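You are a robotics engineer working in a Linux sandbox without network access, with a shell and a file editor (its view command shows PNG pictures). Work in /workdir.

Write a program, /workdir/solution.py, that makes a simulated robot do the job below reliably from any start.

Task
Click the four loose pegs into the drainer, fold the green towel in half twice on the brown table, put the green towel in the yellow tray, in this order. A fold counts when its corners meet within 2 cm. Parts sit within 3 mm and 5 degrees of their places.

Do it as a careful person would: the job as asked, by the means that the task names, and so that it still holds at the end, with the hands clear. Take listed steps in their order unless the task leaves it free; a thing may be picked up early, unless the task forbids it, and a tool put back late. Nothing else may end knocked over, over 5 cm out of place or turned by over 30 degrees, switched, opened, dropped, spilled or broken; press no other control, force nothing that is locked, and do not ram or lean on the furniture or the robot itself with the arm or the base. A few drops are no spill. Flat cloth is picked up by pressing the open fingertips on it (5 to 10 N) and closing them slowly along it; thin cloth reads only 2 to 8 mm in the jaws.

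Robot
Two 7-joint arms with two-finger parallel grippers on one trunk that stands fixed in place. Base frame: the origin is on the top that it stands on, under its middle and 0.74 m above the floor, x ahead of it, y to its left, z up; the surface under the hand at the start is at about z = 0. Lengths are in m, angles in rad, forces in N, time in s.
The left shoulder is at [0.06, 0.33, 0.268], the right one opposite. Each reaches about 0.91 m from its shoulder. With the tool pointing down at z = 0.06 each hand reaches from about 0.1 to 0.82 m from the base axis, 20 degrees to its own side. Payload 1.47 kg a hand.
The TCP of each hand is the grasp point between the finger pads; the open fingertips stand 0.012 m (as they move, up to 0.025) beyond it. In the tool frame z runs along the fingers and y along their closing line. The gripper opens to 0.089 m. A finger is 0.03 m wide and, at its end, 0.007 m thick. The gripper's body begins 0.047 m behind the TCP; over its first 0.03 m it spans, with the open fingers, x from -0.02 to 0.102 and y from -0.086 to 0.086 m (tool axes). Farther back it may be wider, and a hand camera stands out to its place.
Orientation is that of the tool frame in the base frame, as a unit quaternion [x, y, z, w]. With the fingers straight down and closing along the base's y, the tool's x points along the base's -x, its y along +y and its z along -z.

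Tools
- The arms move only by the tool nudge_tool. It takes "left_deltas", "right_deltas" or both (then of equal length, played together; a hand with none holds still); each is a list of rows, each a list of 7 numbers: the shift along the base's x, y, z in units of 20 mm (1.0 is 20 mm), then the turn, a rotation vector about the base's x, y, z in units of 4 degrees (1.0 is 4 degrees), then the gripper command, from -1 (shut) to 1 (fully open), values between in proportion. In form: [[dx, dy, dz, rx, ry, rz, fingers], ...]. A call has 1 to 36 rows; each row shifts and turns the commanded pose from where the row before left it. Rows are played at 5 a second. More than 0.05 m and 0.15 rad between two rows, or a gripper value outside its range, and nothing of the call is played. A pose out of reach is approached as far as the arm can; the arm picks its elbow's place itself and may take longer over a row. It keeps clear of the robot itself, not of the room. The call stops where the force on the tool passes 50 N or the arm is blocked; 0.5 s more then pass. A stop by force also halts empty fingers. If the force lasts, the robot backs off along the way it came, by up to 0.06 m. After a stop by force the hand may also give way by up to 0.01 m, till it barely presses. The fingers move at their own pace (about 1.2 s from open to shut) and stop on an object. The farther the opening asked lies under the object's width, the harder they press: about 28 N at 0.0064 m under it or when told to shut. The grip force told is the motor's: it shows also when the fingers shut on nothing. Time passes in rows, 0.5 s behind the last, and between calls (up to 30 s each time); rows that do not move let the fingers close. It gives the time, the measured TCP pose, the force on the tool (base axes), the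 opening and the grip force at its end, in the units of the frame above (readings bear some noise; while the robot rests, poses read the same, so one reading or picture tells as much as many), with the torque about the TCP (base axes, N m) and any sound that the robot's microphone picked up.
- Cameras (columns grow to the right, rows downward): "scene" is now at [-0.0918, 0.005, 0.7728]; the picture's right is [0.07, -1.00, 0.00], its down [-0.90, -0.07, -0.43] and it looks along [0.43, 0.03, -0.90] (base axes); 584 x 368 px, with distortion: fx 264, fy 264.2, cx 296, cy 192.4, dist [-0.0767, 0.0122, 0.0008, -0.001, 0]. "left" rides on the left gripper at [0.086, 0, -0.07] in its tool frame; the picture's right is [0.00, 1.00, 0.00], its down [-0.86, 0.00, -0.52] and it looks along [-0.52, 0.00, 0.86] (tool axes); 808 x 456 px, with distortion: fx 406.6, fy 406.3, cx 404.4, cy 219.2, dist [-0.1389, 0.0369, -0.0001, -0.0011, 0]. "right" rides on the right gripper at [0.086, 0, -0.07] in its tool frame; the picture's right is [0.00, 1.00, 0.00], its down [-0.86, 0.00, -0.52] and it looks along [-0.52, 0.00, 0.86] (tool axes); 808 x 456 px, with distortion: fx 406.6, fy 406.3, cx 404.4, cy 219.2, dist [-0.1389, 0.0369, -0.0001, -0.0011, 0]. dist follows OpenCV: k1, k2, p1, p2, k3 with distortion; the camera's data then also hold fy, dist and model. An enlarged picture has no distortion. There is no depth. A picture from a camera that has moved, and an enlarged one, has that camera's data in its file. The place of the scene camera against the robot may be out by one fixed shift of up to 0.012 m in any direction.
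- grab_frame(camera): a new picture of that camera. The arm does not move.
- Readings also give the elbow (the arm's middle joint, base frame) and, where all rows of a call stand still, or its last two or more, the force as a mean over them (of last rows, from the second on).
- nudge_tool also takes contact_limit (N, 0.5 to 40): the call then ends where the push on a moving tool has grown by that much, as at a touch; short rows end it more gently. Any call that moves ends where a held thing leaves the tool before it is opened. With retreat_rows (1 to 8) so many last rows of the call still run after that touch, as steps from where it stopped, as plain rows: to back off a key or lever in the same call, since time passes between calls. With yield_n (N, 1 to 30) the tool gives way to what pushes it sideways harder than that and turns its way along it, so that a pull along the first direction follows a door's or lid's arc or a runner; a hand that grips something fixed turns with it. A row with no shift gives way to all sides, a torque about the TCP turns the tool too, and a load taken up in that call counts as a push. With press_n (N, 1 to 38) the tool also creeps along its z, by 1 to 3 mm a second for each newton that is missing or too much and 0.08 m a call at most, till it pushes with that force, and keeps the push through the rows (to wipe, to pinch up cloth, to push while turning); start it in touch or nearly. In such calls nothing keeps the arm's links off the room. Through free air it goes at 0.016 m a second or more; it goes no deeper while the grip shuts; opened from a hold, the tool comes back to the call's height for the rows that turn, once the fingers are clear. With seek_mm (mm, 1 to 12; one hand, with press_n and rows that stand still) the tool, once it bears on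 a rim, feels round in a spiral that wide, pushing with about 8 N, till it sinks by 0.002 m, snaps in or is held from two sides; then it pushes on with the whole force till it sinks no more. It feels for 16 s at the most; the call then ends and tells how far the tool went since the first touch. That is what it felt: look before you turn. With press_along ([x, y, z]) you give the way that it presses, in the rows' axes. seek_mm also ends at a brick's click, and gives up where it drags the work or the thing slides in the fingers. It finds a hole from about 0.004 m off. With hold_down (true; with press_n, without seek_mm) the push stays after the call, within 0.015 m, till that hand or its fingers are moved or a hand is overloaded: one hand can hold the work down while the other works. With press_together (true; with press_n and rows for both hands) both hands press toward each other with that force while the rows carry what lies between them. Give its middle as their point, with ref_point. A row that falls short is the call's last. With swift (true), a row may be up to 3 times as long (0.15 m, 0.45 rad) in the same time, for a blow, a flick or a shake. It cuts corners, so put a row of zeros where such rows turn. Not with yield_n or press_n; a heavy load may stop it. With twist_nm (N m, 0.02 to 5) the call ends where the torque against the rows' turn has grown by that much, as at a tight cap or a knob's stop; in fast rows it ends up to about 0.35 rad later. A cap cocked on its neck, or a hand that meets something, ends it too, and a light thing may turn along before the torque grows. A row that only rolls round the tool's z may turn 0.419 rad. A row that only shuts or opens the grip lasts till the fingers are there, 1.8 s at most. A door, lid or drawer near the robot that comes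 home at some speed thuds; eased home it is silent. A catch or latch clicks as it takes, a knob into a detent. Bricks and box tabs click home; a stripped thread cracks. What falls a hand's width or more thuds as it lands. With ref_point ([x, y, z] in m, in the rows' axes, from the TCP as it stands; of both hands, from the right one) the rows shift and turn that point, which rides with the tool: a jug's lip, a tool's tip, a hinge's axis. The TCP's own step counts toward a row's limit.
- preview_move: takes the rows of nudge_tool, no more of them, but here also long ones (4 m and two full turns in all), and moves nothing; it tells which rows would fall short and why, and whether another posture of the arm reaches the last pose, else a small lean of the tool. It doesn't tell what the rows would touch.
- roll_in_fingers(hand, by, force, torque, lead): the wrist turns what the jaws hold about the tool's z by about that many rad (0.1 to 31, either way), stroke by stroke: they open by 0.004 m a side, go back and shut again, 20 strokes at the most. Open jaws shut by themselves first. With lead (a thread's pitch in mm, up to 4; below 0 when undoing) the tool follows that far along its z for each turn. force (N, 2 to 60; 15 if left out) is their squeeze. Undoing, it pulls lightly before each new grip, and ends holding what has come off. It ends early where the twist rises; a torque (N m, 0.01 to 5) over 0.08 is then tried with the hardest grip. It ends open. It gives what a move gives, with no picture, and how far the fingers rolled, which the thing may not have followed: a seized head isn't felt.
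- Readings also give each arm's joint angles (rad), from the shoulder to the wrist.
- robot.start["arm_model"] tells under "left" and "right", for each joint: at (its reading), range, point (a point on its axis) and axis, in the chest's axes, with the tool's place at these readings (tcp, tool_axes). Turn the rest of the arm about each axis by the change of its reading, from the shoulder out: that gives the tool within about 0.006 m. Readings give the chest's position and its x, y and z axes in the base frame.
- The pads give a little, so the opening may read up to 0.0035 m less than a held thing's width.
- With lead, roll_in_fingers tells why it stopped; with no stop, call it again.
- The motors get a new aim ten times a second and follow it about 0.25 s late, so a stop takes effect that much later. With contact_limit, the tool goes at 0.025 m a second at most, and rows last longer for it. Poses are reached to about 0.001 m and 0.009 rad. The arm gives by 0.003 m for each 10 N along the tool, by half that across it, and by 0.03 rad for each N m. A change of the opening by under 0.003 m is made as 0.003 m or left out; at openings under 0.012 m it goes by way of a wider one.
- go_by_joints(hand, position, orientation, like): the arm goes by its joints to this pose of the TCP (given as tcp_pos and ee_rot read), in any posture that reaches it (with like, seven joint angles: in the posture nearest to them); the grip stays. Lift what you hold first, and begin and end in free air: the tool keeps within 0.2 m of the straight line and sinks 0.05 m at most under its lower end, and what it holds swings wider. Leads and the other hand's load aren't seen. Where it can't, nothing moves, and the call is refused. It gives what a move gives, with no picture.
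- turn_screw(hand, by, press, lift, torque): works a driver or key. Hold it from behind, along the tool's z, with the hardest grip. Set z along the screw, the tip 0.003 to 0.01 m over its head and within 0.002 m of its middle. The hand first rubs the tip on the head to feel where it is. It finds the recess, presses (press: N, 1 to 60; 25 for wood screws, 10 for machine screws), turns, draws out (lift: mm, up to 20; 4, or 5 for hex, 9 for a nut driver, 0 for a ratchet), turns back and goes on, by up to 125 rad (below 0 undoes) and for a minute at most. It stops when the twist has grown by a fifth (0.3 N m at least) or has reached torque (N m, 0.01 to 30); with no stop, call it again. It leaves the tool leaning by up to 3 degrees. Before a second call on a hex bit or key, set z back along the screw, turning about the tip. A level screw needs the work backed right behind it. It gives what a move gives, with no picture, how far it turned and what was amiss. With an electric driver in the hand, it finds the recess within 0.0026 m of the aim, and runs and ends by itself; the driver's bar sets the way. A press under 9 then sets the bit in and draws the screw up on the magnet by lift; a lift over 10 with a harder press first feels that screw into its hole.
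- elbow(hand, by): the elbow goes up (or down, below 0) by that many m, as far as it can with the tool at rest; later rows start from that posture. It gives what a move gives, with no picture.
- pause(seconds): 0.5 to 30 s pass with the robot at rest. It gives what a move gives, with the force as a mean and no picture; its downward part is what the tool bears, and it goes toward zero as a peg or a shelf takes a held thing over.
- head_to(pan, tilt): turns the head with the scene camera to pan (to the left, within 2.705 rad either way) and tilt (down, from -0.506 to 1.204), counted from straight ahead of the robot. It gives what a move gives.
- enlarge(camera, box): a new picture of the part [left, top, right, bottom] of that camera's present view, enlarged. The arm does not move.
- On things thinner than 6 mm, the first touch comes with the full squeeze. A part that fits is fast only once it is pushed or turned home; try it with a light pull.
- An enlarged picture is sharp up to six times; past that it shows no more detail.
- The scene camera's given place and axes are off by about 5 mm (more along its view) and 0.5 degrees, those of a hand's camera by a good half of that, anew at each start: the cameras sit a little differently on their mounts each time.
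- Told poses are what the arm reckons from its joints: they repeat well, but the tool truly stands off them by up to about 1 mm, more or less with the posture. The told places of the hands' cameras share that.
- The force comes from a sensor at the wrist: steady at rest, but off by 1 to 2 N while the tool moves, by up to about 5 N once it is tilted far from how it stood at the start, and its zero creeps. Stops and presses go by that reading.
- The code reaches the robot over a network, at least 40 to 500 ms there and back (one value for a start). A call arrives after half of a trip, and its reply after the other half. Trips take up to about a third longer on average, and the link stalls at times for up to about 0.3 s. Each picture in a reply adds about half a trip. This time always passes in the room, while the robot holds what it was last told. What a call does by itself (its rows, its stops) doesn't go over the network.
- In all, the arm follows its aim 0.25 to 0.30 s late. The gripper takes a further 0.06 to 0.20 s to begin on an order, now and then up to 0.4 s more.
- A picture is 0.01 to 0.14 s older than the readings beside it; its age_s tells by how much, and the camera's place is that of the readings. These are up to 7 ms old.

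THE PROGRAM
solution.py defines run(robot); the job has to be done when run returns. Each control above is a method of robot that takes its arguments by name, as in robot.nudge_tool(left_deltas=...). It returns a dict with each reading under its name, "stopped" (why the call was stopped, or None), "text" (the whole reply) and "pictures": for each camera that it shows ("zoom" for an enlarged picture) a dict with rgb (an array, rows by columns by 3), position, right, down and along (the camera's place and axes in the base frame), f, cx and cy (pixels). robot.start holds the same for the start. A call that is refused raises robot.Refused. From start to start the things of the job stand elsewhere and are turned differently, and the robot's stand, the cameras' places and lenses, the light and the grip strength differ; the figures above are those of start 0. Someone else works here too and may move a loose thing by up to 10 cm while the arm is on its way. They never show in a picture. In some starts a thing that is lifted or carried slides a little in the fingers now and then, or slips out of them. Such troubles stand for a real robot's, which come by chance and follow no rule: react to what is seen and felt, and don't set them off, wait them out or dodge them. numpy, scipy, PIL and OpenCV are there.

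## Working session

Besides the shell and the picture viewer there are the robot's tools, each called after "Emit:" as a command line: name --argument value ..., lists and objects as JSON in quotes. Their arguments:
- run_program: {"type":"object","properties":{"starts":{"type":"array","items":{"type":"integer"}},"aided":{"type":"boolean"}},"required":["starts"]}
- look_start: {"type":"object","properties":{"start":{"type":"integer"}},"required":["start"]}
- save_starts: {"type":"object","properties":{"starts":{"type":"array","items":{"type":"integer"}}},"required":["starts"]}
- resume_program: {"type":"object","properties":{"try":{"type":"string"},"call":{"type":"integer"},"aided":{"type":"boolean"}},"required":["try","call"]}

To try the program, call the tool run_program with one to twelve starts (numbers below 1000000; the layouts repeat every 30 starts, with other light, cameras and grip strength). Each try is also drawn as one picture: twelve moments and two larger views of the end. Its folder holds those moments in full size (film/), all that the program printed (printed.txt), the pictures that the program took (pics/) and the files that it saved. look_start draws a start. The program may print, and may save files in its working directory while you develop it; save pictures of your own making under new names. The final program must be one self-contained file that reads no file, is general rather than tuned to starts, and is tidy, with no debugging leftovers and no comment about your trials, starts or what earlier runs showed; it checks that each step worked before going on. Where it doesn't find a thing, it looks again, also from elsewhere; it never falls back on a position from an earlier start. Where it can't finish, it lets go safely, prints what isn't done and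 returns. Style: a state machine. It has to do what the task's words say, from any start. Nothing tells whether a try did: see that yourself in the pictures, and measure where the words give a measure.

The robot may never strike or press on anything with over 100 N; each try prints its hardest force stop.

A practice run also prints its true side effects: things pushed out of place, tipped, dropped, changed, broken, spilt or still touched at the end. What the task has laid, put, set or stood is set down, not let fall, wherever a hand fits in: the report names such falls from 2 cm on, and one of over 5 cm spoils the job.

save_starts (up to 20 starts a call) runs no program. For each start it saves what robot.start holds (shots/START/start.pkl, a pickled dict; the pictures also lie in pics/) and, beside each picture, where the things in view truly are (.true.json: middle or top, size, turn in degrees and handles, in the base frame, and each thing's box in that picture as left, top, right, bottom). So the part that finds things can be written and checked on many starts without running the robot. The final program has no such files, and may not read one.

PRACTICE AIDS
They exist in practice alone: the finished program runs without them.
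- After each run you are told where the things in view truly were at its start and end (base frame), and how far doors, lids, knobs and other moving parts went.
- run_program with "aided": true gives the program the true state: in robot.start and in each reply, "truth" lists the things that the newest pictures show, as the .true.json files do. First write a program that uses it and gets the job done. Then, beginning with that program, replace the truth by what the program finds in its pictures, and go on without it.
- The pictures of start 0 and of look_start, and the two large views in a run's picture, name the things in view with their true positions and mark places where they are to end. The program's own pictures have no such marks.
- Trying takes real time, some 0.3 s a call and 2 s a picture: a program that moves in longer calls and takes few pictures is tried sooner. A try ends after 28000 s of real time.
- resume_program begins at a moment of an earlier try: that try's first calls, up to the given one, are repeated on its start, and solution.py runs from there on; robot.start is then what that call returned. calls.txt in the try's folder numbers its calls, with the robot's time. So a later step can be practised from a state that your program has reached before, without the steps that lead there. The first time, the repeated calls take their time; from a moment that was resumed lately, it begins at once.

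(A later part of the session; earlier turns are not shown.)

```bash
cd /workdir && cat src/30_things.py src/40_towel.py
```

```text
# ---------------------------------------------------------------- finding the rigid things
TABLE_SIZE = np.array([0.69, 1.29])
TRAY_SIZE, TRAY_RIM, TRAY_FLOOR = np.array([0.26, 0.20]), 0.022, 0.004
PLATE_SIZE, PLATE_TOP, RACK_SIZE = np.array([0.17, 0.115]), 0.012, np.array([0.135, 0.08])
SOCKETS = np.array([(x, y) for x in (-0.056, 0.0, 0.056) for y in (-0.0288, 0.0288)])
SOCKET_RIM, SOCKET_RADIUS = 0.0315, 0.0095
BLOCK_SIZE, BLOCK_TOP = np.array([0.09, 0.09]), 0.02
SLOTS = np.array(list(itertools.product((-0.025, 0.025), repeat=2)))
PEG_LENGTH, COLLAR_RADIUS = 0.095, 0.009
ROOM = ((-0.15, -0.95), (0.72, 0.95))


class Box(namedtuple("Box", "centre yaw size")):
    """A rectangle on the table."""

    def place(self, local):
        return self.centre + np.asarray(local) @ np.array([direction(self.yaw), across(direction(self.yaw))])

    def local(self, xy):
        return (np.asarray(xy)[..., :2] - self.centre) @ np.array([direction(self.yaw), across(direction(self.yaw))]).T

    def outside(self, xy):
        """How far points lie outside it; below zero inside."""
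        over = np.abs(self.local(xy)) - self.size / 2
        return np.linalg.norm(np.maximum(over, 0), axis=-1) + np.minimum(over.max(-1), 0)


def placed(poses, points, tangents):
    """An outline given in a thing's own axes, at each of many poses (x, y, yaw)."""
    turns = Rotation.from_rotvec(poses[:, 2:] * UP).as_matrix().transpose(0, 2, 1)
    return points @ turns + at(poses[:, None, :2], 0.0), tangents @ turns


def box_outline(size, z, count):
    shares = np.linspace(-0.42, 0.42, count)
    ways = [(side * np.eye(2)[k], np.eye(2)[1 - k]) for k in (0, 1) for side in (-0.5, 0.5)]
    return (np.array([at((out + share * way) * size, z) for out, way in ways for share in shares]),
            np.array([at(way, 0.0) for _, way in ways for _ in shares]))


def ring_outline(radius, z, count=12):
    spokes = direction(np.arange(count) * 2 * np.pi / count)
    return at(radius * spokes, z), at(across(spokes), 0.0)


def joined(outlines):
    return tuple(np.concatenate(part, -2) for part in zip(*outlines))


def outline_score(views, outline):
    return lambda poses: np.mean([view.edge_match(*placed(poses, *outline)).mean(-1) for view in views], 0)


def blueness(view):
    red, green, blue = view.colours
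    return np.clip(((blue - (red + green) / 2) / (blue + red + 25) - 0.15) / 0.2, 0, 1)


def yellowness(view):
    red, green, blue = view.colours
    hue = (green - blue) / (np.abs(red - blue) + 5)
    return np.clip((hue - 0.6) / 0.1, 0, 1) * (hue < 1.15) * np.clip((green - blue - 45) / 30, 0, 1)


def evidence(views, measure, grid, z):
    return np.max([view.sample(measure(view), grid.level(z)) for view in views], 0)


def best_match(values, grid, pattern, yaws):
    """The pose (x, y, yaw) at which a pattern, a function of a thing's own x and y, best matches a map."""
    reach = Grid((-0.2, -0.2), (0.2, 0.2), grid.step)
    found = []
    for yaw in yaws:
        kernel = pattern(Box(reach.xy.mean((0, 1)), yaw, None).local(reach.xy)).astype(np.float32)
        scores = cv2.filter2D(values, -1, kernel / kernel[kernel > 0].sum(), borderType=cv2.BORDER_CONSTANT)
        _, score, _, cell = cv2.minMaxLoc(scores)
        found.append((score, *grid.place(cell), yaw))
    return np.array(max(found)[1:]), max(found)[0]


def woodness(view):
    red, green, blue = view.colours
    return ((red > 1.15 * green) & (green > 1.05 * blue) & (red > 60)).astype(np.float32)


def find_table(views):
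    """The table's outline: edges with wood on their inner side."""
    outline, within = box_outline(TABLE_SIZE, 0.0, 40), box_outline(TABLE_SIZE - 0.03, 0.0, 40)
    centre = np.zeros(3)
    for axis, low, high in ((1, -0.45, 0.45), (0, 0.0, 0.38), (1, -0.45, 0.45)):
        trials = np.tile(centre, (int((high - low) / 0.0015), 1))
        trials[:, axis] = np.linspace(low, high, len(trials))
        centre = trials[np.argmax(sum((view.edge_match(*placed(trials, *outline))
                                       * view.sample(woodness(view), placed(trials, *within)[0])).mean(-1)
                                      for view in views))]
    return Box(centre[:2], 0.0, TABLE_SIZE)


def find_tray(views, table):
    grid = Grid(*ROOM, 0.005)
    yellow = evidence(views, yellowness, grid, 0.012) * (table.outside(grid.xy) < 0.02)

    def pattern(xy):
        outside = Box(np.zeros(2), 0.0, TRAY_SIZE).outside(xy)
        return (outside < 0) - 1.0 * ((outside > 0.005) & (outside < 0.03))

    pose, filled = best_match(yellow, grid, pattern, np.radians(np.arange(0, 180, 4)))
    rim = outline_score(views, box_outline(TRAY_SIZE, TRAY_RIM, 12))
    pose, outlined = climb(rim, pose, (0.003, 0.003, 0.025), 3, 5)
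    return Box(pose[:2], pose[2], TRAY_SIZE) if filled > 0.4 or (filled > 0.12 and outlined > 0.35) else None


def socket_outline(middle=(0.0, 0.0)):
    points, tangents = joined([ring_outline(SOCKET_RADIUS, SOCKET_RIM), ring_outline(0.0052, SOCKET_RIM - 0.0015, 8),
                               ring_outline(SOCKET_RADIUS, PLATE_TOP, 8)])
    return points + at(middle, 0.0), tangents


def find_drainer(views, table):
    grid = Grid(*ROOM, 0.0025)
    blue = evidence(views, blueness, grid, 0.022) * (table.outside(grid.xy) < 0)

    def pattern(xy):
        nearest = np.linalg.norm(xy[..., None, :] - SOCKETS, axis=-1).min(-1)
        return (nearest < 0.008) - 0.3 * ((nearest > 0.022) & (nearest < 0.03))

    pose, score = best_match(blue, grid, pattern, np.radians(np.arange(0, 180, 5)))
    if score < 0.3:
        return None
    return max((fit_drainer(views, Box(pose[:2] + step * direction(pose[2]), pose[2], PLATE_SIZE))
                for step in np.unique(SOCKETS[:, 0])), key=lambda found: found[1])[0]


def fit_drainer(views, near):
    """The drainer where it lies within a few mm of near, and how well it shows."""
    outline = joined([box_outline(PLATE_SIZE, PLATE_TOP, 16)] + [socket_outline(middle) for middle in SOCKETS])
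    pose, score = climb(outline_score(views, outline), (*near.centre, near.yaw), (0.0015, 0.0015, 0.02), 3, 3)
    return Box(pose[:2], pose[2], PLATE_SIZE), score


def fit_socket(view, near):
    """The middle of an empty socket that lies within a few mm of near, and how well it shows."""
    score = outline_score([view], socket_outline())
    return climb(lambda xy: score(at(xy, 0.0)), near, (0.0006, 0.0006), 3, 8)


def peg_match(view, feet, axes=UP):
    """How well the view shows pegs with their collars' undersides at feet and their shafts along axes."""
    feet, axes = (part[..., None, :] for part in np.broadcast_arrays(feet, axes))
    side = unit(np.cross(axes, view.position - feet))
    front = np.cross(side, axes)

    def arc(height, radius, half, count):
        angles = np.radians(np.linspace(-half, half, count))[:, None]
        return (feet + height * axes + radius * (np.cos(angles) * front + np.sin(angles) * side),
                np.cos(angles) * side - np.sin(angles) * front)

    heights = np.linspace(0.018, 0.088, 7)[:, None]
    shaft = [(feet + heights * axes + sign * (0.0066 - 0.009 * heights) * side, axes + 0 * heights) for sign in (-1, 1)]
    parts = shaft + [arc(PEG_LENGTH - 0.001, -0.0056, 105, 8), arc(0.004, COLLAR_RADIUS, 100, 6),
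                     arc(0.0, COLLAR_RADIUS, 60, 4)]
    return view.edge_match(*joined(parts)).mean(-1)


def fit_peg(views, near, z, reach=0.004):
    """The place of an upright peg with its collar at height z, within reach of near, and how well it shows."""
    return climb(lambda xy: np.mean([peg_match(view, at(xy, z)) for view in views], 0), near,
                 (0.0008, 0.0008), 3, int(reach / 0.0008))


def find_block(view, table, drainer, last_seen):
    """The peg block, the pegs in it (the clearest first) and how well it shows.

    Bright peg tops lead to it, and so do its slots where it was last seen, if it was."""
    grid = Grid(*ROOM, 0.0015)
    top = view.sample(np.log(view.colours[2] + 20), grid.level(BLOCK_TOP + PEG_LENGTH), np.nan)
    spots = np.nan_to_num(cv2.GaussianBlur(top, (0, 0), 2) - cv2.GaussianBlur(top, (0, 0), 4.5))
    spots *= (table.outside(grid.xy) < 0) & (drainer.outside(grid.xy) > 0.01)
    leads = [*grid.place(peaks(spots, 5, 60)), *(last_seen.place(SLOTS) if last_seen else ())]
    leads = sorted((fit_peg([view], xy, BLOCK_TOP, 0.003) for xy in leads), key=lambda lead: -lead[1])[:8]
    if not leads:
        return None, [], 0.0
    rim = outline_score([view], box_outline(BLOCK_SIZE, BLOCK_TOP, 10))
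    hole, hole_run = ring_outline(0.0058, 0.0)

    def slots(poses):
        places = placed(poses, at(SLOTS, BLOCK_TOP), at(SLOTS, 0.0))[0]
        return peg_match(view, places), view.edge_match(places[..., None, :] + hole, hole_run).mean(-1)

    def score(poses):
        return 0.4 * rim(poses) + 0.6 * np.maximum(*slots(poses)).mean(-1)

    yaws = np.radians(np.arange(0, 360, 2.0))
    trials = np.concatenate([at(xy - np.linalg.norm(SLOTS[0]) * direction(yaws + np.pi / 4), yaws) for xy, _ in leads])
    pose, quality = climb(score, trials[score(trials).argmax()], (0.001, 0.001, 0.02), 3)
    block = Box(pose[:2], pose[2], BLOCK_SIZE)
    filled, empty = (part[0] for part in slots(pose[None]))
    return block, [block.place(SLOTS[k]) for k in np.argsort(-filled) if filled[k] > max(empty[k], 0.15)], quality


def socket_freeness(views, middle):
    """From 0 to 1: how much of a socket's blue rim, which a peg's collar would cover, the best view shows."""
    rim = ring_outline(0.0055, SOCKET_RIM)[0] + at(middle, 0.0)
    return max(view.sample(blueness(view), rim).mean() for view in views)
# ---------------------------------------------------------------- seeing the towel
TOWEL = np.array([0.37, 0.272])
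STRIPE_PITCH, STRIPE_WIDTH = 0.068, 0.010       # the pale stripes run along the towel's length
FRINGE = 0.0025                                 # the towel looks this much larger all round
# A pinch leaves a crease, and one near a corner would make the corner stand up. So the towel is
# taken by a ridge that meets a short edge this far from the corner, or that points at the corner.
HEM_ALONG, HEM_INSIDE, NOSE_INSIDE = 0.054, 0.016, 0.045
Corner = namedtuple("Corner", "tip inward angle")
# az: from the ridge's outer end into the cloth; square: for one on a short edge, the corner as it would lie if flat
Ridge = namedtuple("Ridge", "xy az square", defaults=(None,))


def disc(radius):
    cells = int(round(radius))
    return cv2.getStructuringElement(cv2.MORPH_ELLIPSE, (2 * cells + 1, 2 * cells + 1))


def box_round(points, yaw):
    """The smallest rectangle round the points, its first side the one that is nearer to that yaw."""
    centre, size, angle = cv2.minAreaRect(points.astype(np.float32))
    quarters = int(np.round((yaw - np.radians(angle)) / (np.pi / 2)))
    return Box(np.array(centre), np.radians(angle + 90 * quarters), np.roll(size, quarters))


def stripe_side(guess, middle):
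    """The place nearest to a guess that lies within the stripe with that middle."""
    return np.clip(guess, middle - STRIPE_WIDTH / 2, middle + STRIPE_WIDTH / 2)


class Cloth:
    """The towel's outline on the table as one view shows it: its green, and the pale stripes next to that."""

    def __init__(self, view, low, high, step=0.0015, z=0.002):
        self.view = view
        self.grid = grid = Grid(low, high, step)
        pixels = view.project(grid.level(z))
        self.seen = view.shows(pixels, 1)
        red, green, blue = (sample(plane, pixels) for plane in view.colours)
        tint = (green - red) / (green + red + 10)
        core = (tint > 0.06) & (green > 1.08 * blue) & (green > 22)
        core = cv2.morphologyEx(core.astype(np.uint8), cv2.MORPH_OPEN, disc(0.002 / step))
        beyond = cv2.distanceTransform(1 - core, cv2.DIST_L2, 3) * step
        wood = tint[(beyond < 0.06) & (tint < -0.06) & (blue > 0.35 * green)]
        pale = (tint > (0.52 * np.median(wood) if wood.size else -0.06)) & (blue > 0.52 * green) & (green > 45)
        mask = (core | (pale & (beyond < 0.016))).astype(np.uint8)
        mask = cv2.morphologyEx(cv2.morphologyEx(mask, cv2.MORPH_CLOSE, disc(0.002 / step)), cv2.MORPH_OPEN, disc(1))
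        outline = max(cv2.findContours(mask, cv2.RETR_EXTERNAL, cv2.CHAIN_APPROX_NONE)[0], key=cv2.contourArea,
                      default=np.zeros((1, 1, 2), np.int32))
        self.mask = cv2.drawContours(np.zeros_like(mask), [outline], 0, 1, cv2.FILLED)
        self.green = grid.xy[(core & self.mask) > 0]
        plain = np.median(tint[core > 0]) if core.any() else 1.0
        self.stripes = (np.clip(1.4 - 2 * tint / plain, 0, 1) * self.mask).astype(np.float32)
        self.cells = outline[:, 0]
        self.outline = grid.place(self.cells)
        self.true_edge = ndimage.binary_erosion(self.seen, iterations=3)[self.cells[:, 1], self.cells[:, 0]]
        self.area = self.mask.sum() * step ** 2

    def covers(self, xy):
        return sample(self.mask, self.grid.cell(xy)) > 0

    def gap(self, xy):
        """How far a place lies outside the towel."""
        return 0.0 if self.covers(xy) else float(np.linalg.norm(self.outline - xy, axis=1).min())

    def corners(self, radius=0.03, widest=np.radians(150)):
        """The outline's corners, the sharpest first."""
        kernel = disc(radius / self.grid.step).astype(np.float32)
        offsets = np.arange(len(kernel), dtype=np.float32) - len(kernel) // 2
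        columns, rows = self.cells.T

        def summed(weights, image):
            return cv2.filter2D(image.astype(np.float32), -1, weights, borderType=cv2.BORDER_CONSTANT)[rows, columns]

        angles = 2 * np.pi * summed(kernel / kernel.sum(), self.mask | ~self.seen)
        inward = np.arctan2(summed(kernel * offsets[:, None], self.mask), summed(kernel * offsets, self.mask))
        found = []
        for k in np.argsort(angles)[:np.sum(angles < widest)]:
            near = np.linalg.norm(self.outline - self.outline[k], axis=1) < 0.6 * radius
            if angles[k] <= angles[near].min() and not near[found].any():
                found.append(k)
        return [Corner(self.outline[k], float(inward[k]), float(angles[k])) for k in found]

    def far_edge(self):
        """The straight edge that faces away from the robot, as a Box that points left; no length if there is none."""
        rows = self.mask.any(1)
        far = np.stack([np.where(self.mask, self.grid.xy[..., 0], -1.0).max(1), self.grid.xy[:, 0, 1]], 1)[rows]
        yaws = np.radians(np.arange(68, 112.1, 0.5))
        depths = across(direction(yaws)) @ far.T
        on_edge = np.abs(depths - np.median(depths, 1, keepdims=True)) < 0.005
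        points = far[on_edge[on_edge.sum(1).argmax()]]
        if len(points) < 10:
            return Box(far.mean(0), np.pi / 2, np.zeros(2))
        frame = Box(points.mean(0), np.pi / 2 - np.arctan(np.polyfit(points[:, 1], points[:, 0], 1)[0]), None)
        runs, depths = frame.local(self.outline).T
        runs = runs[depths < 0.09]
        return Box(frame.place(((runs.min() + runs.max()) / 2, 0.0)), frame.yaw,
                   np.array([np.ptp(runs), len(points) * self.grid.step / np.sin(frame.yaw)]))

    def edge(self, start, along, inward, band, reach=0.025):
        """How far inward of a line the outline runs, over a band along the line; nan if it isn't seen there."""
        points = self.outline[self.true_edge] - start
        run, depth = points @ along, points @ inward
        depth = depth[(run > band[0]) & (run < band[1]) & (np.abs(depth) < reach)]
        return float(np.median(depth)) if len(depth) * self.grid.step > 0.4 * (band[1] - band[0]) else np.nan

    def profile(self, image, start, along, inward, runs, depths):
        """For each run along a line: a map's mean over the depths inward of it."""
        places = start + np.asarray(runs)[:, None, None] * along + np.asarray(depths)[:, None] * inward
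        return sample(image.astype(np.float32), self.grid.cell(places)).mean(1)

    def stripe(self, start, along, inward, low, high):
        """How far along a short edge a stripe meets it, between low and high; nan if none does."""
        runs = np.arange(low, high, 0.001)
        pale = ndimage.uniform_filter1d(self.profile(self.stripes, start, along, inward, runs,
                                                     np.linspace(0.006, 0.036, 11)), 5)
        band = (np.abs(runs - runs[pale.argmax()]) < STRIPE_WIDTH) & (pale > 0.5 * pale.max())
        return float(runs[band].mean()) if pale.max() > 0.6 else np.nan

    def stripe_run(self, within=None):
        """The stripes' direction (in a Box, if one is given), and from 0 to 1 how well they agree on it."""
        pale = cv2.GaussianBlur(self.stripes, (0, 0), 0.002 / self.grid.step)
        inside = cv2.erode(self.mask, disc(0.006 / self.grid.step)) > 0
        if within is not None:
            inside &= within.outside(self.grid.xy) < 0
        doubled = -(cv2.Sobel(pale, -1, 1, 0) + 1j * cv2.Sobel(pale, -1, 0, 1))[inside] ** 2
        return float(np.angle(doubled.sum()) / 2 % np.pi), float(np.abs(doubled.sum()) / (np.abs(doubled).sum() + 1e-9))

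    def staggered(self, box, most):
        """Whether the top layer ends more than that short of a Box's front: the stripes break off where it does."""
        runs, sides = np.arange(most, 0.08, 0.001), np.arange(0.002, box.size[1] - 0.002, 0.001)
        places = box.place(box.size / 2 - np.stack(np.meshgrid(runs, sides, indexing="ij"), -1))
        pale = ndimage.uniform_filter(sample(self.stripes, self.grid.cell(places)), 3) > 0.5
        broken = ndimage.binary_opening(pale[6:] != pale[:-6], np.ones((1, 3))).sum(1) * 0.001
        return broken.max() > 1.15 * STRIPE_WIDTH

    def hem_ridge(self, corner):
        """The ridge on a corner's short edge, if that lies flat and free up to its first stripe; else None."""
        index = np.linalg.norm(self.outline - corner.tip, axis=1).argmin()
        runs = np.arange(-0.04, 0.09, 0.001)
        for way in (1, -1):
            points = self.outline[(index + way * np.arange(1 + len(self.outline) // 2)) % len(self.outline)]
            away = np.maximum.accumulate(np.linalg.norm(points - points[0], axis=1))
            part = points[(away > 0.022) & (away < 0.078)]
            if len(part) < 10:
                continue
            _, spreads, (along, _) = np.linalg.svd(part - part.mean(0), full_matrices=False)
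            along = along * np.sign(along @ (part[-1] - points[0]))
            inward = across(along) * np.sign(across(along) @ direction(corner.inward))
            start = part.mean(0) + along * ((points[0] - part.mean(0)) @ along)
            stripe = self.stripe(start, along, inward, 0.03, 0.088)
            between = (runs > stripe - 0.045) & (runs < stripe - 0.012)
            pale, covered = (self.profile(image, start, along, inward, runs, np.linspace(low, 0.038, 9))
                             for image, low in ((self.stripes, 0.006), (self.mask, 0.028)))
            if (between.any() and spreads[1] / np.sqrt(len(part)) < 0.002 and pale[between].mean() < 0.2
                    and covered[between].min() > 0.5):
                long_edge = stripe_side(runs[covered > 0.5][0] + FRINGE + STRIPE_PITCH, stripe) - STRIPE_PITCH
                square = Corner(start + long_edge * along, heading(along + inward), np.pi / 2)
                return Ridge(square.tip + HEM_ALONG * along + HEM_INSIDE * inward, heading(inward), square)
        return None

    def nose_ridge(self, corner):
        """A ridge that points at a corner, in the middle of the cloth behind it."""
        offsets = self.grid.xy[self.mask > 0] - corner.tip
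        behind = offsets[np.abs(np.linalg.norm(offsets, axis=1) - NOSE_INSIDE) < 0.01]
        inward = unit(behind.mean(0)) if len(behind) else direction(corner.inward)
        return Ridge(corner.tip + NOSE_INSIDE * inward, heading(inward))

    def ridge(self, corner):
        return self.hem_ridge(corner) or self.nose_ridge(corner)

    def missing(self, ridge):
        """How far short the corner by a ridge ends; infinite unless the ridge is on a short edge."""
        return self.gap(ridge.square.tip) if ridge.square else np.inf


def cloth_near(view, xy, reach, z=0.002):
    """The towel round a place in a close view, taken to lie at that height."""
    return Cloth(view, xy - reach, xy + reach, 0.001, z)
```

```bash
cd /workdir && cat src/50_job.py src/55_pegs.py src/58_room.py
```

```text
# ---------------------------------------------------------------- the job: looking round
def lookout(hand, x=0.42, y=0.28):
    return Pose(np.array([x, y * SIDE[hand], 0.38]), 0.0, np.radians([12, 0]))


class Worker:
    """What all states share: the arms, what has been found, and looking round."""

    def __init__(self, robot):
        self.arms = Arms(robot)
        self.table = self.tray = self.drainer = self.block = self.head_view = None
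        self.calibrated = set()

    def begin(self):
        for hand in sorted(HANDS, key=lambda hand: -abs(self.arms.place(hand)[1])):
            self.arms.take_posture(hand, lookout(hand))
        self.arms.call("head_to", pan=0.0, tilt=1.12)
        return self.survey

    def calibrated_look(self, hand):
        """A picture with the fingers open, which also tells how the camera sits if that isn't known yet."""
        arms = self.arms
        picture = arms.picture(hand)
        mount = None if hand in self.calibrated else find_mount(View(picture))
        if mount is not None:
            arms.mount[hand] = mount
            self.calibrated.add(hand)
        return hand_view(picture, arms.place(hand), arms.mount[hand])

    def look_round(self, x=0.42, y=0.28):
        """Pictures of the whole table from both hands, with open and with shut fingers, and from the head."""
        arms = self.arms
        for hand in HANDS:
            if distance(arms.place(hand), lookout(hand, x, y).p) > 0.01 or arms.opening(hand) < 0.085:
                arms.swing_to(hand, lookout(hand, x, y), opening=MAX_OPENING)
        arms.grip({hand: MAX_OPENING for hand in HANDS})
        views = [self.calibrated_look(hand) for hand in HANDS]
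        arms.grip({hand: 0.012 for hand in HANDS})
        return views + [arms.look(camera) for camera in (*HANDS, "scene")]

    def note_drainer(self, drainer):
        """Keeps the drainer's pose, its sockets numbered as before."""
        if self.drainer is not None and abs(wrap(drainer.yaw - self.drainer.yaw)) > np.pi / 2:
            drainer = drainer._replace(yaw=drainer.yaw + np.pi)
        self.drainer = drainer

    def survey_things(self):
        """Finds the table and what stands on it, looking again from elsewhere if something is missed."""
        for spot in ((0.42, 0.28), (0.36, 0.17), (0.40, 0.38)):
            views = self.look_round(*spot)
            self.table = self.table or find_table(views)
            tray, drainer = find_tray(views, self.table), find_drainer(views[:-1], self.table)
            if tray and drainer:
                self.tray, self.head_view = tray, views[-1]
                self.note_drainer(drainer)
                return views
        raise Setback("the tray or the drainer was not found")
# ---------------------------------------------------------------- the job: the pegs
PEG_COUNT = 4
PEG_GRIP = 0.092            # TCP above the collar's underside: the top is held, the hand clears other pegs
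CARRY_Z, PEG_OPENING = 0.26, 0.03
PEG_CAUGHT = (0.0035, 0.01)     # how far above its seat a light push leaves a peg: less beside the socket, more on its rim
PEG_TAPS = 0.003 * np.array([(0, 0), (1, 0), (-1, 0), (0, 1), (0, -1), (2, 0), (-2, 0), (1, 1), (1, -1), (-1, 1), (-1, -1)])
PEG_LEANS, PEG_TURNS = np.radians([-15, -7, 0]), np.radians([0, 25, -25, 50, -50, 75, -75, 100, -100])


class PegWorker(Worker):
    """The states that take the pegs from the block and click them into the drainer."""

    def __init__(self, robot):
        super().__init__(robot)
        self.free_sockets = None
        self.hand, self.lean, self.turn = "left", PEG_LEANS[0], 0.0
        self.peg_from = None        # where the held peg stood
        self.socket = None          # where it is to go
        self.seated = 0.0           # the TCP's height when it is home
        self.misses = 0             # how often it has missed its socket
        self.askew = 0.0            # how far these misses have turned its collar outward in the fingers

    def over(self, xy, z, outward=0.0):
        """The peg hand above a place; with no turn its camera is on the far side from the arm's base."""
        az = radial(self.hand, xy) + self.turn
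        return Pose(at(xy + outward * direction(az), z), az, self.lean * direction(az))

    def choose_attitude(self, way, leans=None, turns=PEG_TURNS):
        """Sets the first lean and turn with which the hand can go the way."""
        for self.turn, self.lean in itertools.product(turns, [self.lean] if leans is None else leans):
            poses = way()
            if self.arms.reachable({self.hand: swing(self.hand, self.arms.pose(self.hand), poses[0]) + poses[1:]}):
                return poses
        raise Setback("the hand cannot get there")

    def view_from_above(self, xy, z, outward, leans=None, **options):
        self.arms.swing_to(self.hand, *self.choose_attitude(lambda: [self.over(xy, z, outward)], leans), **options)

    def survey(self):
        views = self.survey_things()
        block, pegs, quality = max((find_block(view, self.table, self.drainer, self.block) for view in views),
                                   key=lambda found: found[2])
        if quality < 0.25 or not pegs:
            raise Setback("no peg was found")
        self.block = block
        self.hand = min(HANDS, key=lambda hand: max(distance(BASE[hand], box.centre) for box in (block, self.drainer)))
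        return self.fetch_peg if self.free_sockets is not None else self.count_sockets

    def count_sockets(self):
        views = []
        for outward in (0.10, 0.05):
            self.view_from_above(self.drainer.centre, CARRY_Z, outward, PEG_LEANS, opening=MAX_OPENING)
            views.append(self.calibrated_look(self.hand))
        self.follow_drainer(views)
        freeness = [socket_freeness(views, middle) for middle in self.drainer.place(SOCKETS)]
        note("freeness", np.round(freeness, 2))
        free = sorted(np.argsort(freeness)[-PEG_COUNT:])
        if min(freeness[k] for k in free) < 0.4:
            raise Setback("the drainer's free sockets were not all seen")
        self.free_sockets = free
        return self.fetch_peg

    def follow_drainer(self, views):
        """Finds the drainer afresh in close pictures; it may have been moved."""
        drainer, score = fit_drainer(views, self.drainer)
        note("drainer", score, drainer.centre - self.drainer.centre)
        if score < 0.2:
            drainer = find_drainer(views, self.table) or find_drainer([self.arms.look("scene")], self.table)
        if drainer is None:
            raise Setback("the drainer was not found")
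        self.note_drainer(drainer)

    def fetch_peg(self):
        arms, hand = self.arms, self.hand
        self.view_from_above(self.block.centre, 0.21, 0.04, PEG_LEANS, opening=MAX_OPENING)
        block, pegs, quality = find_block(arms.look(hand), self.table, self.drainer, self.block)
        note("block", quality, len(pegs))
        if quality < 0.25 or not pegs:
            raise Setback("the block is no longer where it was")
        self.block, peg = block, pegs[0]
        nearest = min(distance(socket, BASE[hand]) for socket in self.drainer.place(SOCKETS[self.free_sockets]))
        arms.asked[hand] = PEG_OPENING
        self.choose_attitude(lambda: [self.over(peg, z) for z in (0.165, BLOCK_TOP + PEG_GRIP - 0.012, CARRY_Z)],
                             PEG_LEANS[:1] if nearest < 0.19 else PEG_LEANS)
        arms.go(hand, self.over(peg, 0.165), step=0.02)
        peg, score = fit_peg([arms.look(hand)], peg, BLOCK_TOP)
        note("peg", peg, score, np.degrees(self.lean))
        if score < 0.25:
            raise Setback("the peg is no longer where it was")
        if arms.go(hand, self.over(peg, 0.15), self.over(peg, BLOCK_TOP + PEG_GRIP), contact_limit=6):
            raise Setback("the fingers met something above the peg")
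        arms.grip({hand: 0.0})
        self.peg_from, self.misses = peg, 0
        if not self.holds_peg():
            raise Setback("the fingers missed the peg")
        arms.go(hand, self.over(peg, 0.14), step=0.012)
        arms.go(hand, self.over(peg, CARRY_Z), step=0.03)
        return self.aim_peg

    def holds_peg(self):
        return self.arms.asked[self.hand] == 0 and 0.008 < self.arms.opening(self.hand) < 0.016

    def proud(self):
        """How far the held peg stands above its seat."""
        return self.arms.place(self.hand)[2] - self.seated

    def aim_peg(self):
        """Takes the peg over the next free socket, and sees where that is and how the peg hangs."""
        arms, hand = self.arms, self.hand
        self.view_from_above(self.drainer.centre, CARRY_Z, 0.07, step=0.035)
        self.follow_drainer([arms.look(hand)])
        socket = self.drainer.place(SOCKETS[self.free_sockets[0]])
        others = np.delete(self.drainer.place(SOCKETS), self.free_sockets, 0) - socket
        sights = direction(radial(hand, socket) + PEG_TURNS)
        hidden = np.any((sights @ others.T > 0) & (sights @ others.T < 0.085) & (np.abs(across(sights) @ others.T) < 0.02), 1)
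        way = self.choose_attitude(lambda: [self.over(socket, z) for z in (CARRY_Z, 0.165, 0.112)],
                                   turns=PEG_TURNS[~hidden])
        arms.go(hand, *way[:2], step=0.03)
        if not self.holds_peg():
            raise Setback("the peg slipped out")
        view = arms.look(hand)
        self.socket, score = fit_socket(view, socket)
        tcp, outward = arms.place(hand), at(direction(radial(hand, socket) + self.turn), 0.0)

        def hanging(trials):
            collars = trials @ np.array([-UP, outward])
            return peg_match(view, tcp + collars, -unit(collars))

        (hang, self.askew), _ = climb(hanging, (PEG_GRIP + 0.008, 0.0), (0.001, 0.001 if self.misses else 0.0), 3, 15)
        self.seated = SOCKET_RIM + max(hang, PEG_GRIP)
        note("socket", self.socket, score, "held", hang, "askew", self.askew, np.degrees(self.turn))
        if score < 0.25:
            raise Setback("the socket is no longer where it was")
        return self.enter_socket

    def enter_socket(self):
        """Sets the peg's tip down lightly where the socket was seen or, after misses, round there."""
        arms, hand = self.arms, self.hand
        aside = PEG_TAPS[max(self.misses - 1, 0) % len(PEG_TAPS)] - (1.15 * self.askew, 0.0)
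        aside = aside + P.get('miss', lambda job: 0)(self)
        xy = Box(self.socket, radial(hand, self.socket) + self.turn, None).place(aside)
        arms.go(hand, self.over(xy, self.seated + 0.028), self.over(xy, self.seated), contact_limit=4)
        arms.press(hand, 8, 5)
        note("tap", arms.place(hand) - at(self.socket, self.seated), arms.heard, aside)
        if self.proud() > PEG_CAUGHT[1]:
            self.misses += 1
            raise Setback("the peg met its socket's rim")
        if aside.any():
            arms.press(hand, 8, 6, self.socket - xy)
        return self.seat_peg

    def seat_peg(self):
        """Pushes the peg until it is heard to click, or is felt to sink to its seat."""
        arms, hand = self.arms, self.hand
        caught, shifted = self.proud() > PEG_CAUGHT[0], np.zeros(2)
        for force in (17, 23):
            if "snap" not in arms.heard:
                drift = self.socket - arms.place(hand)[:2]
                arms.press(hand, force, 7, drift)
                shifted += drift
                note("press", force, arms.place(hand) - at(self.socket, self.seated), arms.heard)
        arms.press(hand, 1.5, 5, -shifted)
        note("proud", self.proud())
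        if "snap" in arms.heard or (caught and abs(self.proud()) < 0.002):
            return self.leave_peg
        self.misses += 1
        raise Setback("the peg did not click")

    def leave_peg(self):
        arms, hand = self.arms, self.hand
        arms.grip({hand: PEG_OPENING})
        arms.go(hand, arms.shifted(hand, 0.09 * UP), step=0.03)
        arms.heard = ""
        self.free_sockets.pop(0)
        return self.fetch_peg if self.free_sockets else self.pegs_done

    def clear_peg_hand(self):
        """After a setback: lifts the hand clear, with its peg unless that has clicked."""
        arms, hand = self.arms, self.hand
        if "snap" in arms.heard:
            return self.leave_peg
        if not self.holds_peg():
            arms.grip({hand: PEG_OPENING})
        rise = CARRY_Z - arms.place(hand)[2]
        if rise > 0.005:
            arms.go(hand, arms.shifted(hand, rise * UP), step=0.02, slack=0.03)
        return self.aim_peg if self.holds_peg() else self.survey

    def put_peg_back(self):
        arms, hand = self.arms, self.hand
        way = self.choose_attitude(lambda: [self.over(self.peg_from, z) for z in (CARRY_Z, 0.15, BLOCK_TOP + PEG_GRIP)])
        arms.swing_to(hand, *way[:2], step=0.03)
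        arms.go(hand, way[2], contact_limit=4)
        arms.grip({hand: PEG_OPENING})
        arms.go(hand, way[0], step=0.03)
# ---------------------------------------------------------------- the job: room for the towel
CLEAR_Z = 0.24                      # from this height on a hand may move freely over the drainer's pegs
PATCH = np.array([0.28, 0.45])      # the free table that the towel needs
TRAY_ASIDE = 0.36                   # from the patch's middle to the tray's, which then lies lengthwise beside it
RIM_GRIP_Z, RIM_OPENING = 0.036, 0.026
MAST = Box(np.zeros(2), 0.0, np.array([0.15, 0.08]))


def spread_over(box):
    return box.place(box.size * np.array(list(itertools.product(np.linspace(-0.5, 0.5, 13), repeat=2))))


def tray_way(start, goal):
    """The tray's places from start to goal; it turns while it is farthest from the arms' bases."""
    bend = (goal.centre[0], start.centre[1]) if goal.centre[0] > start.centre[0] else (start.centre[0], goal.centre[1])
    stops = np.array([(*start.centre, start.yaw), (*bend, min(start, goal, key=lambda box: box.centre[0]).yaw),
                      (*goal.centre, goal.yaw)])
    places = np.array([np.interp(np.linspace(0, 2, 13), range(3), part) for part in stops.T]).T
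    return [Box(place[:2], place[2], TRAY_SIZE) for place in places]


def turned_like(box, other):
    """The same rectangle, its yaw counted within a quarter turn of another's."""
    return box._replace(yaw=other.yaw + wrap(2 * (box.yaw - other.yaw)) / 2)


class RoomMaker(Worker):
    """Chooses a free patch of table for the towel; slides the tray next to it and, later, back."""

    def __init__(self, robot):
        super().__init__(robot)
        self.far, self.mid = 0.44, 0.0      # the middle of the patch's far edge
        self.tray_home = self.tray_aside = None

    def spot(self, ahead, left, z):
        """A place counted from the middle of the patch's far edge."""
        return np.array([self.far + ahead, self.mid + left, z])

    def move_over(self, goals, opening=None):
        """Takes empty hands over everything on the table to poses or, where these are low, to above them."""
        arms = self.arms
        goals = {hand: easy(hand, at(goal.p, max(goal.p[2], CLEAR_Z)), goal.az) for hand, goal in goals.items()}
        lifts = {hand: [easy(hand, at(arms.place(hand), CLEAR_Z), arms.pose(hand).az)]
                 for hand in goals if arms.place(hand)[2] < CLEAR_Z - 0.01}
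        if lifts:
            arms.raise_elbows()
            arms.travel(lifts, slack=0.02)
        for hand, goal in goals.items():
            if distance(arms.place(hand), goal.p) > 0.01 or abs(wrap(arms.pose(hand).az - goal.az)) > 0.05:
                arms.take_posture(hand, goal)
            if opening is not None and arms.asked[hand] != opening:
                arms.grip({hand: opening})

    def park(self, *hands):
        """Takes empty hands up and out of the head's view of the patch."""
        self.move_over({hand: Pose(np.array([0.36, SIDE[hand] * max(SIDE[hand] * self.mid + 0.38, 0.22), 0.26]), 0.0)
                        for hand in hands})

    @property
    def tray_hand(self):
        return "left" if self.tray.centre[1] > self.drainer.centre[1] else "right"

    def has_room(self, points):
        """Whether parts of a low hand may be there: clear of the drainer's pegs and of walls behind the table."""
        return (self.drainer._replace(size=RACK_SIZE).outside(points).min() > 0 and points[:, 0].max() < 0.59
                and np.abs(points[:, 1] - self.table.centre[1]).max() < TABLE_SIZE[1] / 2 + 0.05)

    def choose_patch(self):
        side, front = SIDE[self.tray_hand], self.table.centre[0] + TABLE_SIZE[0] / 2
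        self.far = min(front - 0.025, 0.46)
        fixed = np.concatenate([spread_over(box) for box in (self.drainer, self.block)])
        plans = []
        for mid in np.arange(-0.33, 0.335, 0.005):
            patch = Box(np.array([self.far - 0.11, mid]), 0.0, PATCH)
            tray = turned_like(Box(np.array([self.far - 0.092, mid + side * TRAY_ASIDE]), np.pi / 2, TRAY_SIZE), self.tray)
            if (side * (mid - self.drainer.centre[1]) > 0 and patch.outside(fixed).min() > 0
                    and self.table.outside(spread_over(tray)).max() < 0.005):
                elbow_room = min(patch.outside(spread_over(self.drainer)).min(), 0.02)
                plans.append((abs(mid) + 0.3 * distance(tray.centre, self.tray.centre) - 3 * elbow_room, mid, tray))
        if not plans:
            raise Setback("there is no room for the towel")
        _, self.mid, self.tray_aside = min(plans, key=lambda plan: plan[0])
        note("plan", self.far, self.mid, "tray", tuple(self.tray), "->", self.tray_aside.centre)

    def look_at_tray(self):
        """Finds the tray afresh with the hand's camera; gives the view."""
        hand = self.tray_hand
        for outward in (0.08, 0.14):
            place = self.tray.centre + outward * direction(radial(hand, self.tray.centre))
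            place[1] = np.clip(place[1], *(self.table.centre[1] + np.array([-0.55, 0.55])))
            self.move_over({hand: easy(hand, at(place, 0.33))}, MAX_OPENING)
            view = self.arms.look(hand)
            tray = find_tray([view], self.table)
            if tray:
                self.tray = turned_like(tray, self.tray)
                return view
        raise Setback("the tray is no longer where it was")

    def rim_grip(self, way, towel):
        """The hand's poses along the tray's way, holding the rim where the towel is not in the way."""
        hand, grips = self.tray_hand, []
        for axis, sign, share, turn in itertools.product((0, 1), (-1, 1), (-0.25, 0.0, 0.25), (-1, 1)):
            poses = [Pose(at(tray.place((TRAY_SIZE - 0.004) * np.roll((sign / 2, share), axis)), RIM_GRIP_Z),
                          tray.yaw + (axis + turn) * np.pi / 2) for tray in way]
            reaches = [distance(pose.p[:2], BASE[hand]) for pose in poses]
            twist = max(abs(wrap(pose.az - radial(hand, pose.p))) for pose in poses)
            ends = [Box(pose.p[:2], pose.az, None).place([(0.105, 0.0), (0.0, 0.07), (0.0, -0.07)]) for pose in poses]
            if 0.225 < min(reaches) and max(reaches) < 0.66 and twist < 2.4 and self.has_room(np.concatenate(ends)):
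                xy = poses[0].p[:2]
                free = np.linalg.norm(towel.outline - xy, axis=1).min() * (-1 if towel.covers(xy) else 1)
                grips.append((min(free, 0.04) - 0.01 * abs(share) - 0.002 * twist, poses))
        if not grips:
            raise Setback("the tray's rim cannot be reached")
        return max(grips, key=lambda grip: grip[0])[1]

    def slide_tray(self, goal):
        """Takes the tray by its rim and slides it to the goal, unless it stands there."""
        arms, hand = self.arms, self.tray_hand
        for _ in range(3):
            view = self.look_at_tray()
            self.tray_home = self.tray_home or self.tray
            note("tray now", self.tray.centre - goal.centre, self.tray.yaw - goal.yaw)
            if distance(self.tray.centre, goal.centre) < 0.012 and abs(self.tray.yaw - goal.yaw) < 0.06:
                return
            towel = Cloth(view, self.tray.centre - 0.24, self.tray.centre + 0.24, 0.002, z=0.012)
            first, *way = self.rim_grip(tray_way(self.tray, goal), towel)
            self.move_over({hand: first})
            arms.go(hand, raised(hand, first, 0.13), first._replace(p=at(first.p, 0.06)), opening=RIM_OPENING)
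            if not arms.go(hand, first, contact_limit=5):
                arms.grip({hand: 0.0})
                note("rim", first.p, first.az, arms.opening(hand), arms.force(hand))
                if 0.0005 < arms.opening(hand) < 0.008:
                    arms.go(hand, *(pose._replace(p=pose.p + 0.001 * UP) for pose in way), step=0.012)
                    self.tray = goal
                arms.grip({hand: RIM_OPENING})
            arms.go(hand, arms.shifted(hand, 0.1 * UP), step=0.03)
        raise Setback("the tray did not follow")

    def make_room(self):
        self.choose_patch()
        self.park(OTHER[self.tray_hand])
        self.slide_tray(self.tray_aside)
        return self.size_up
```

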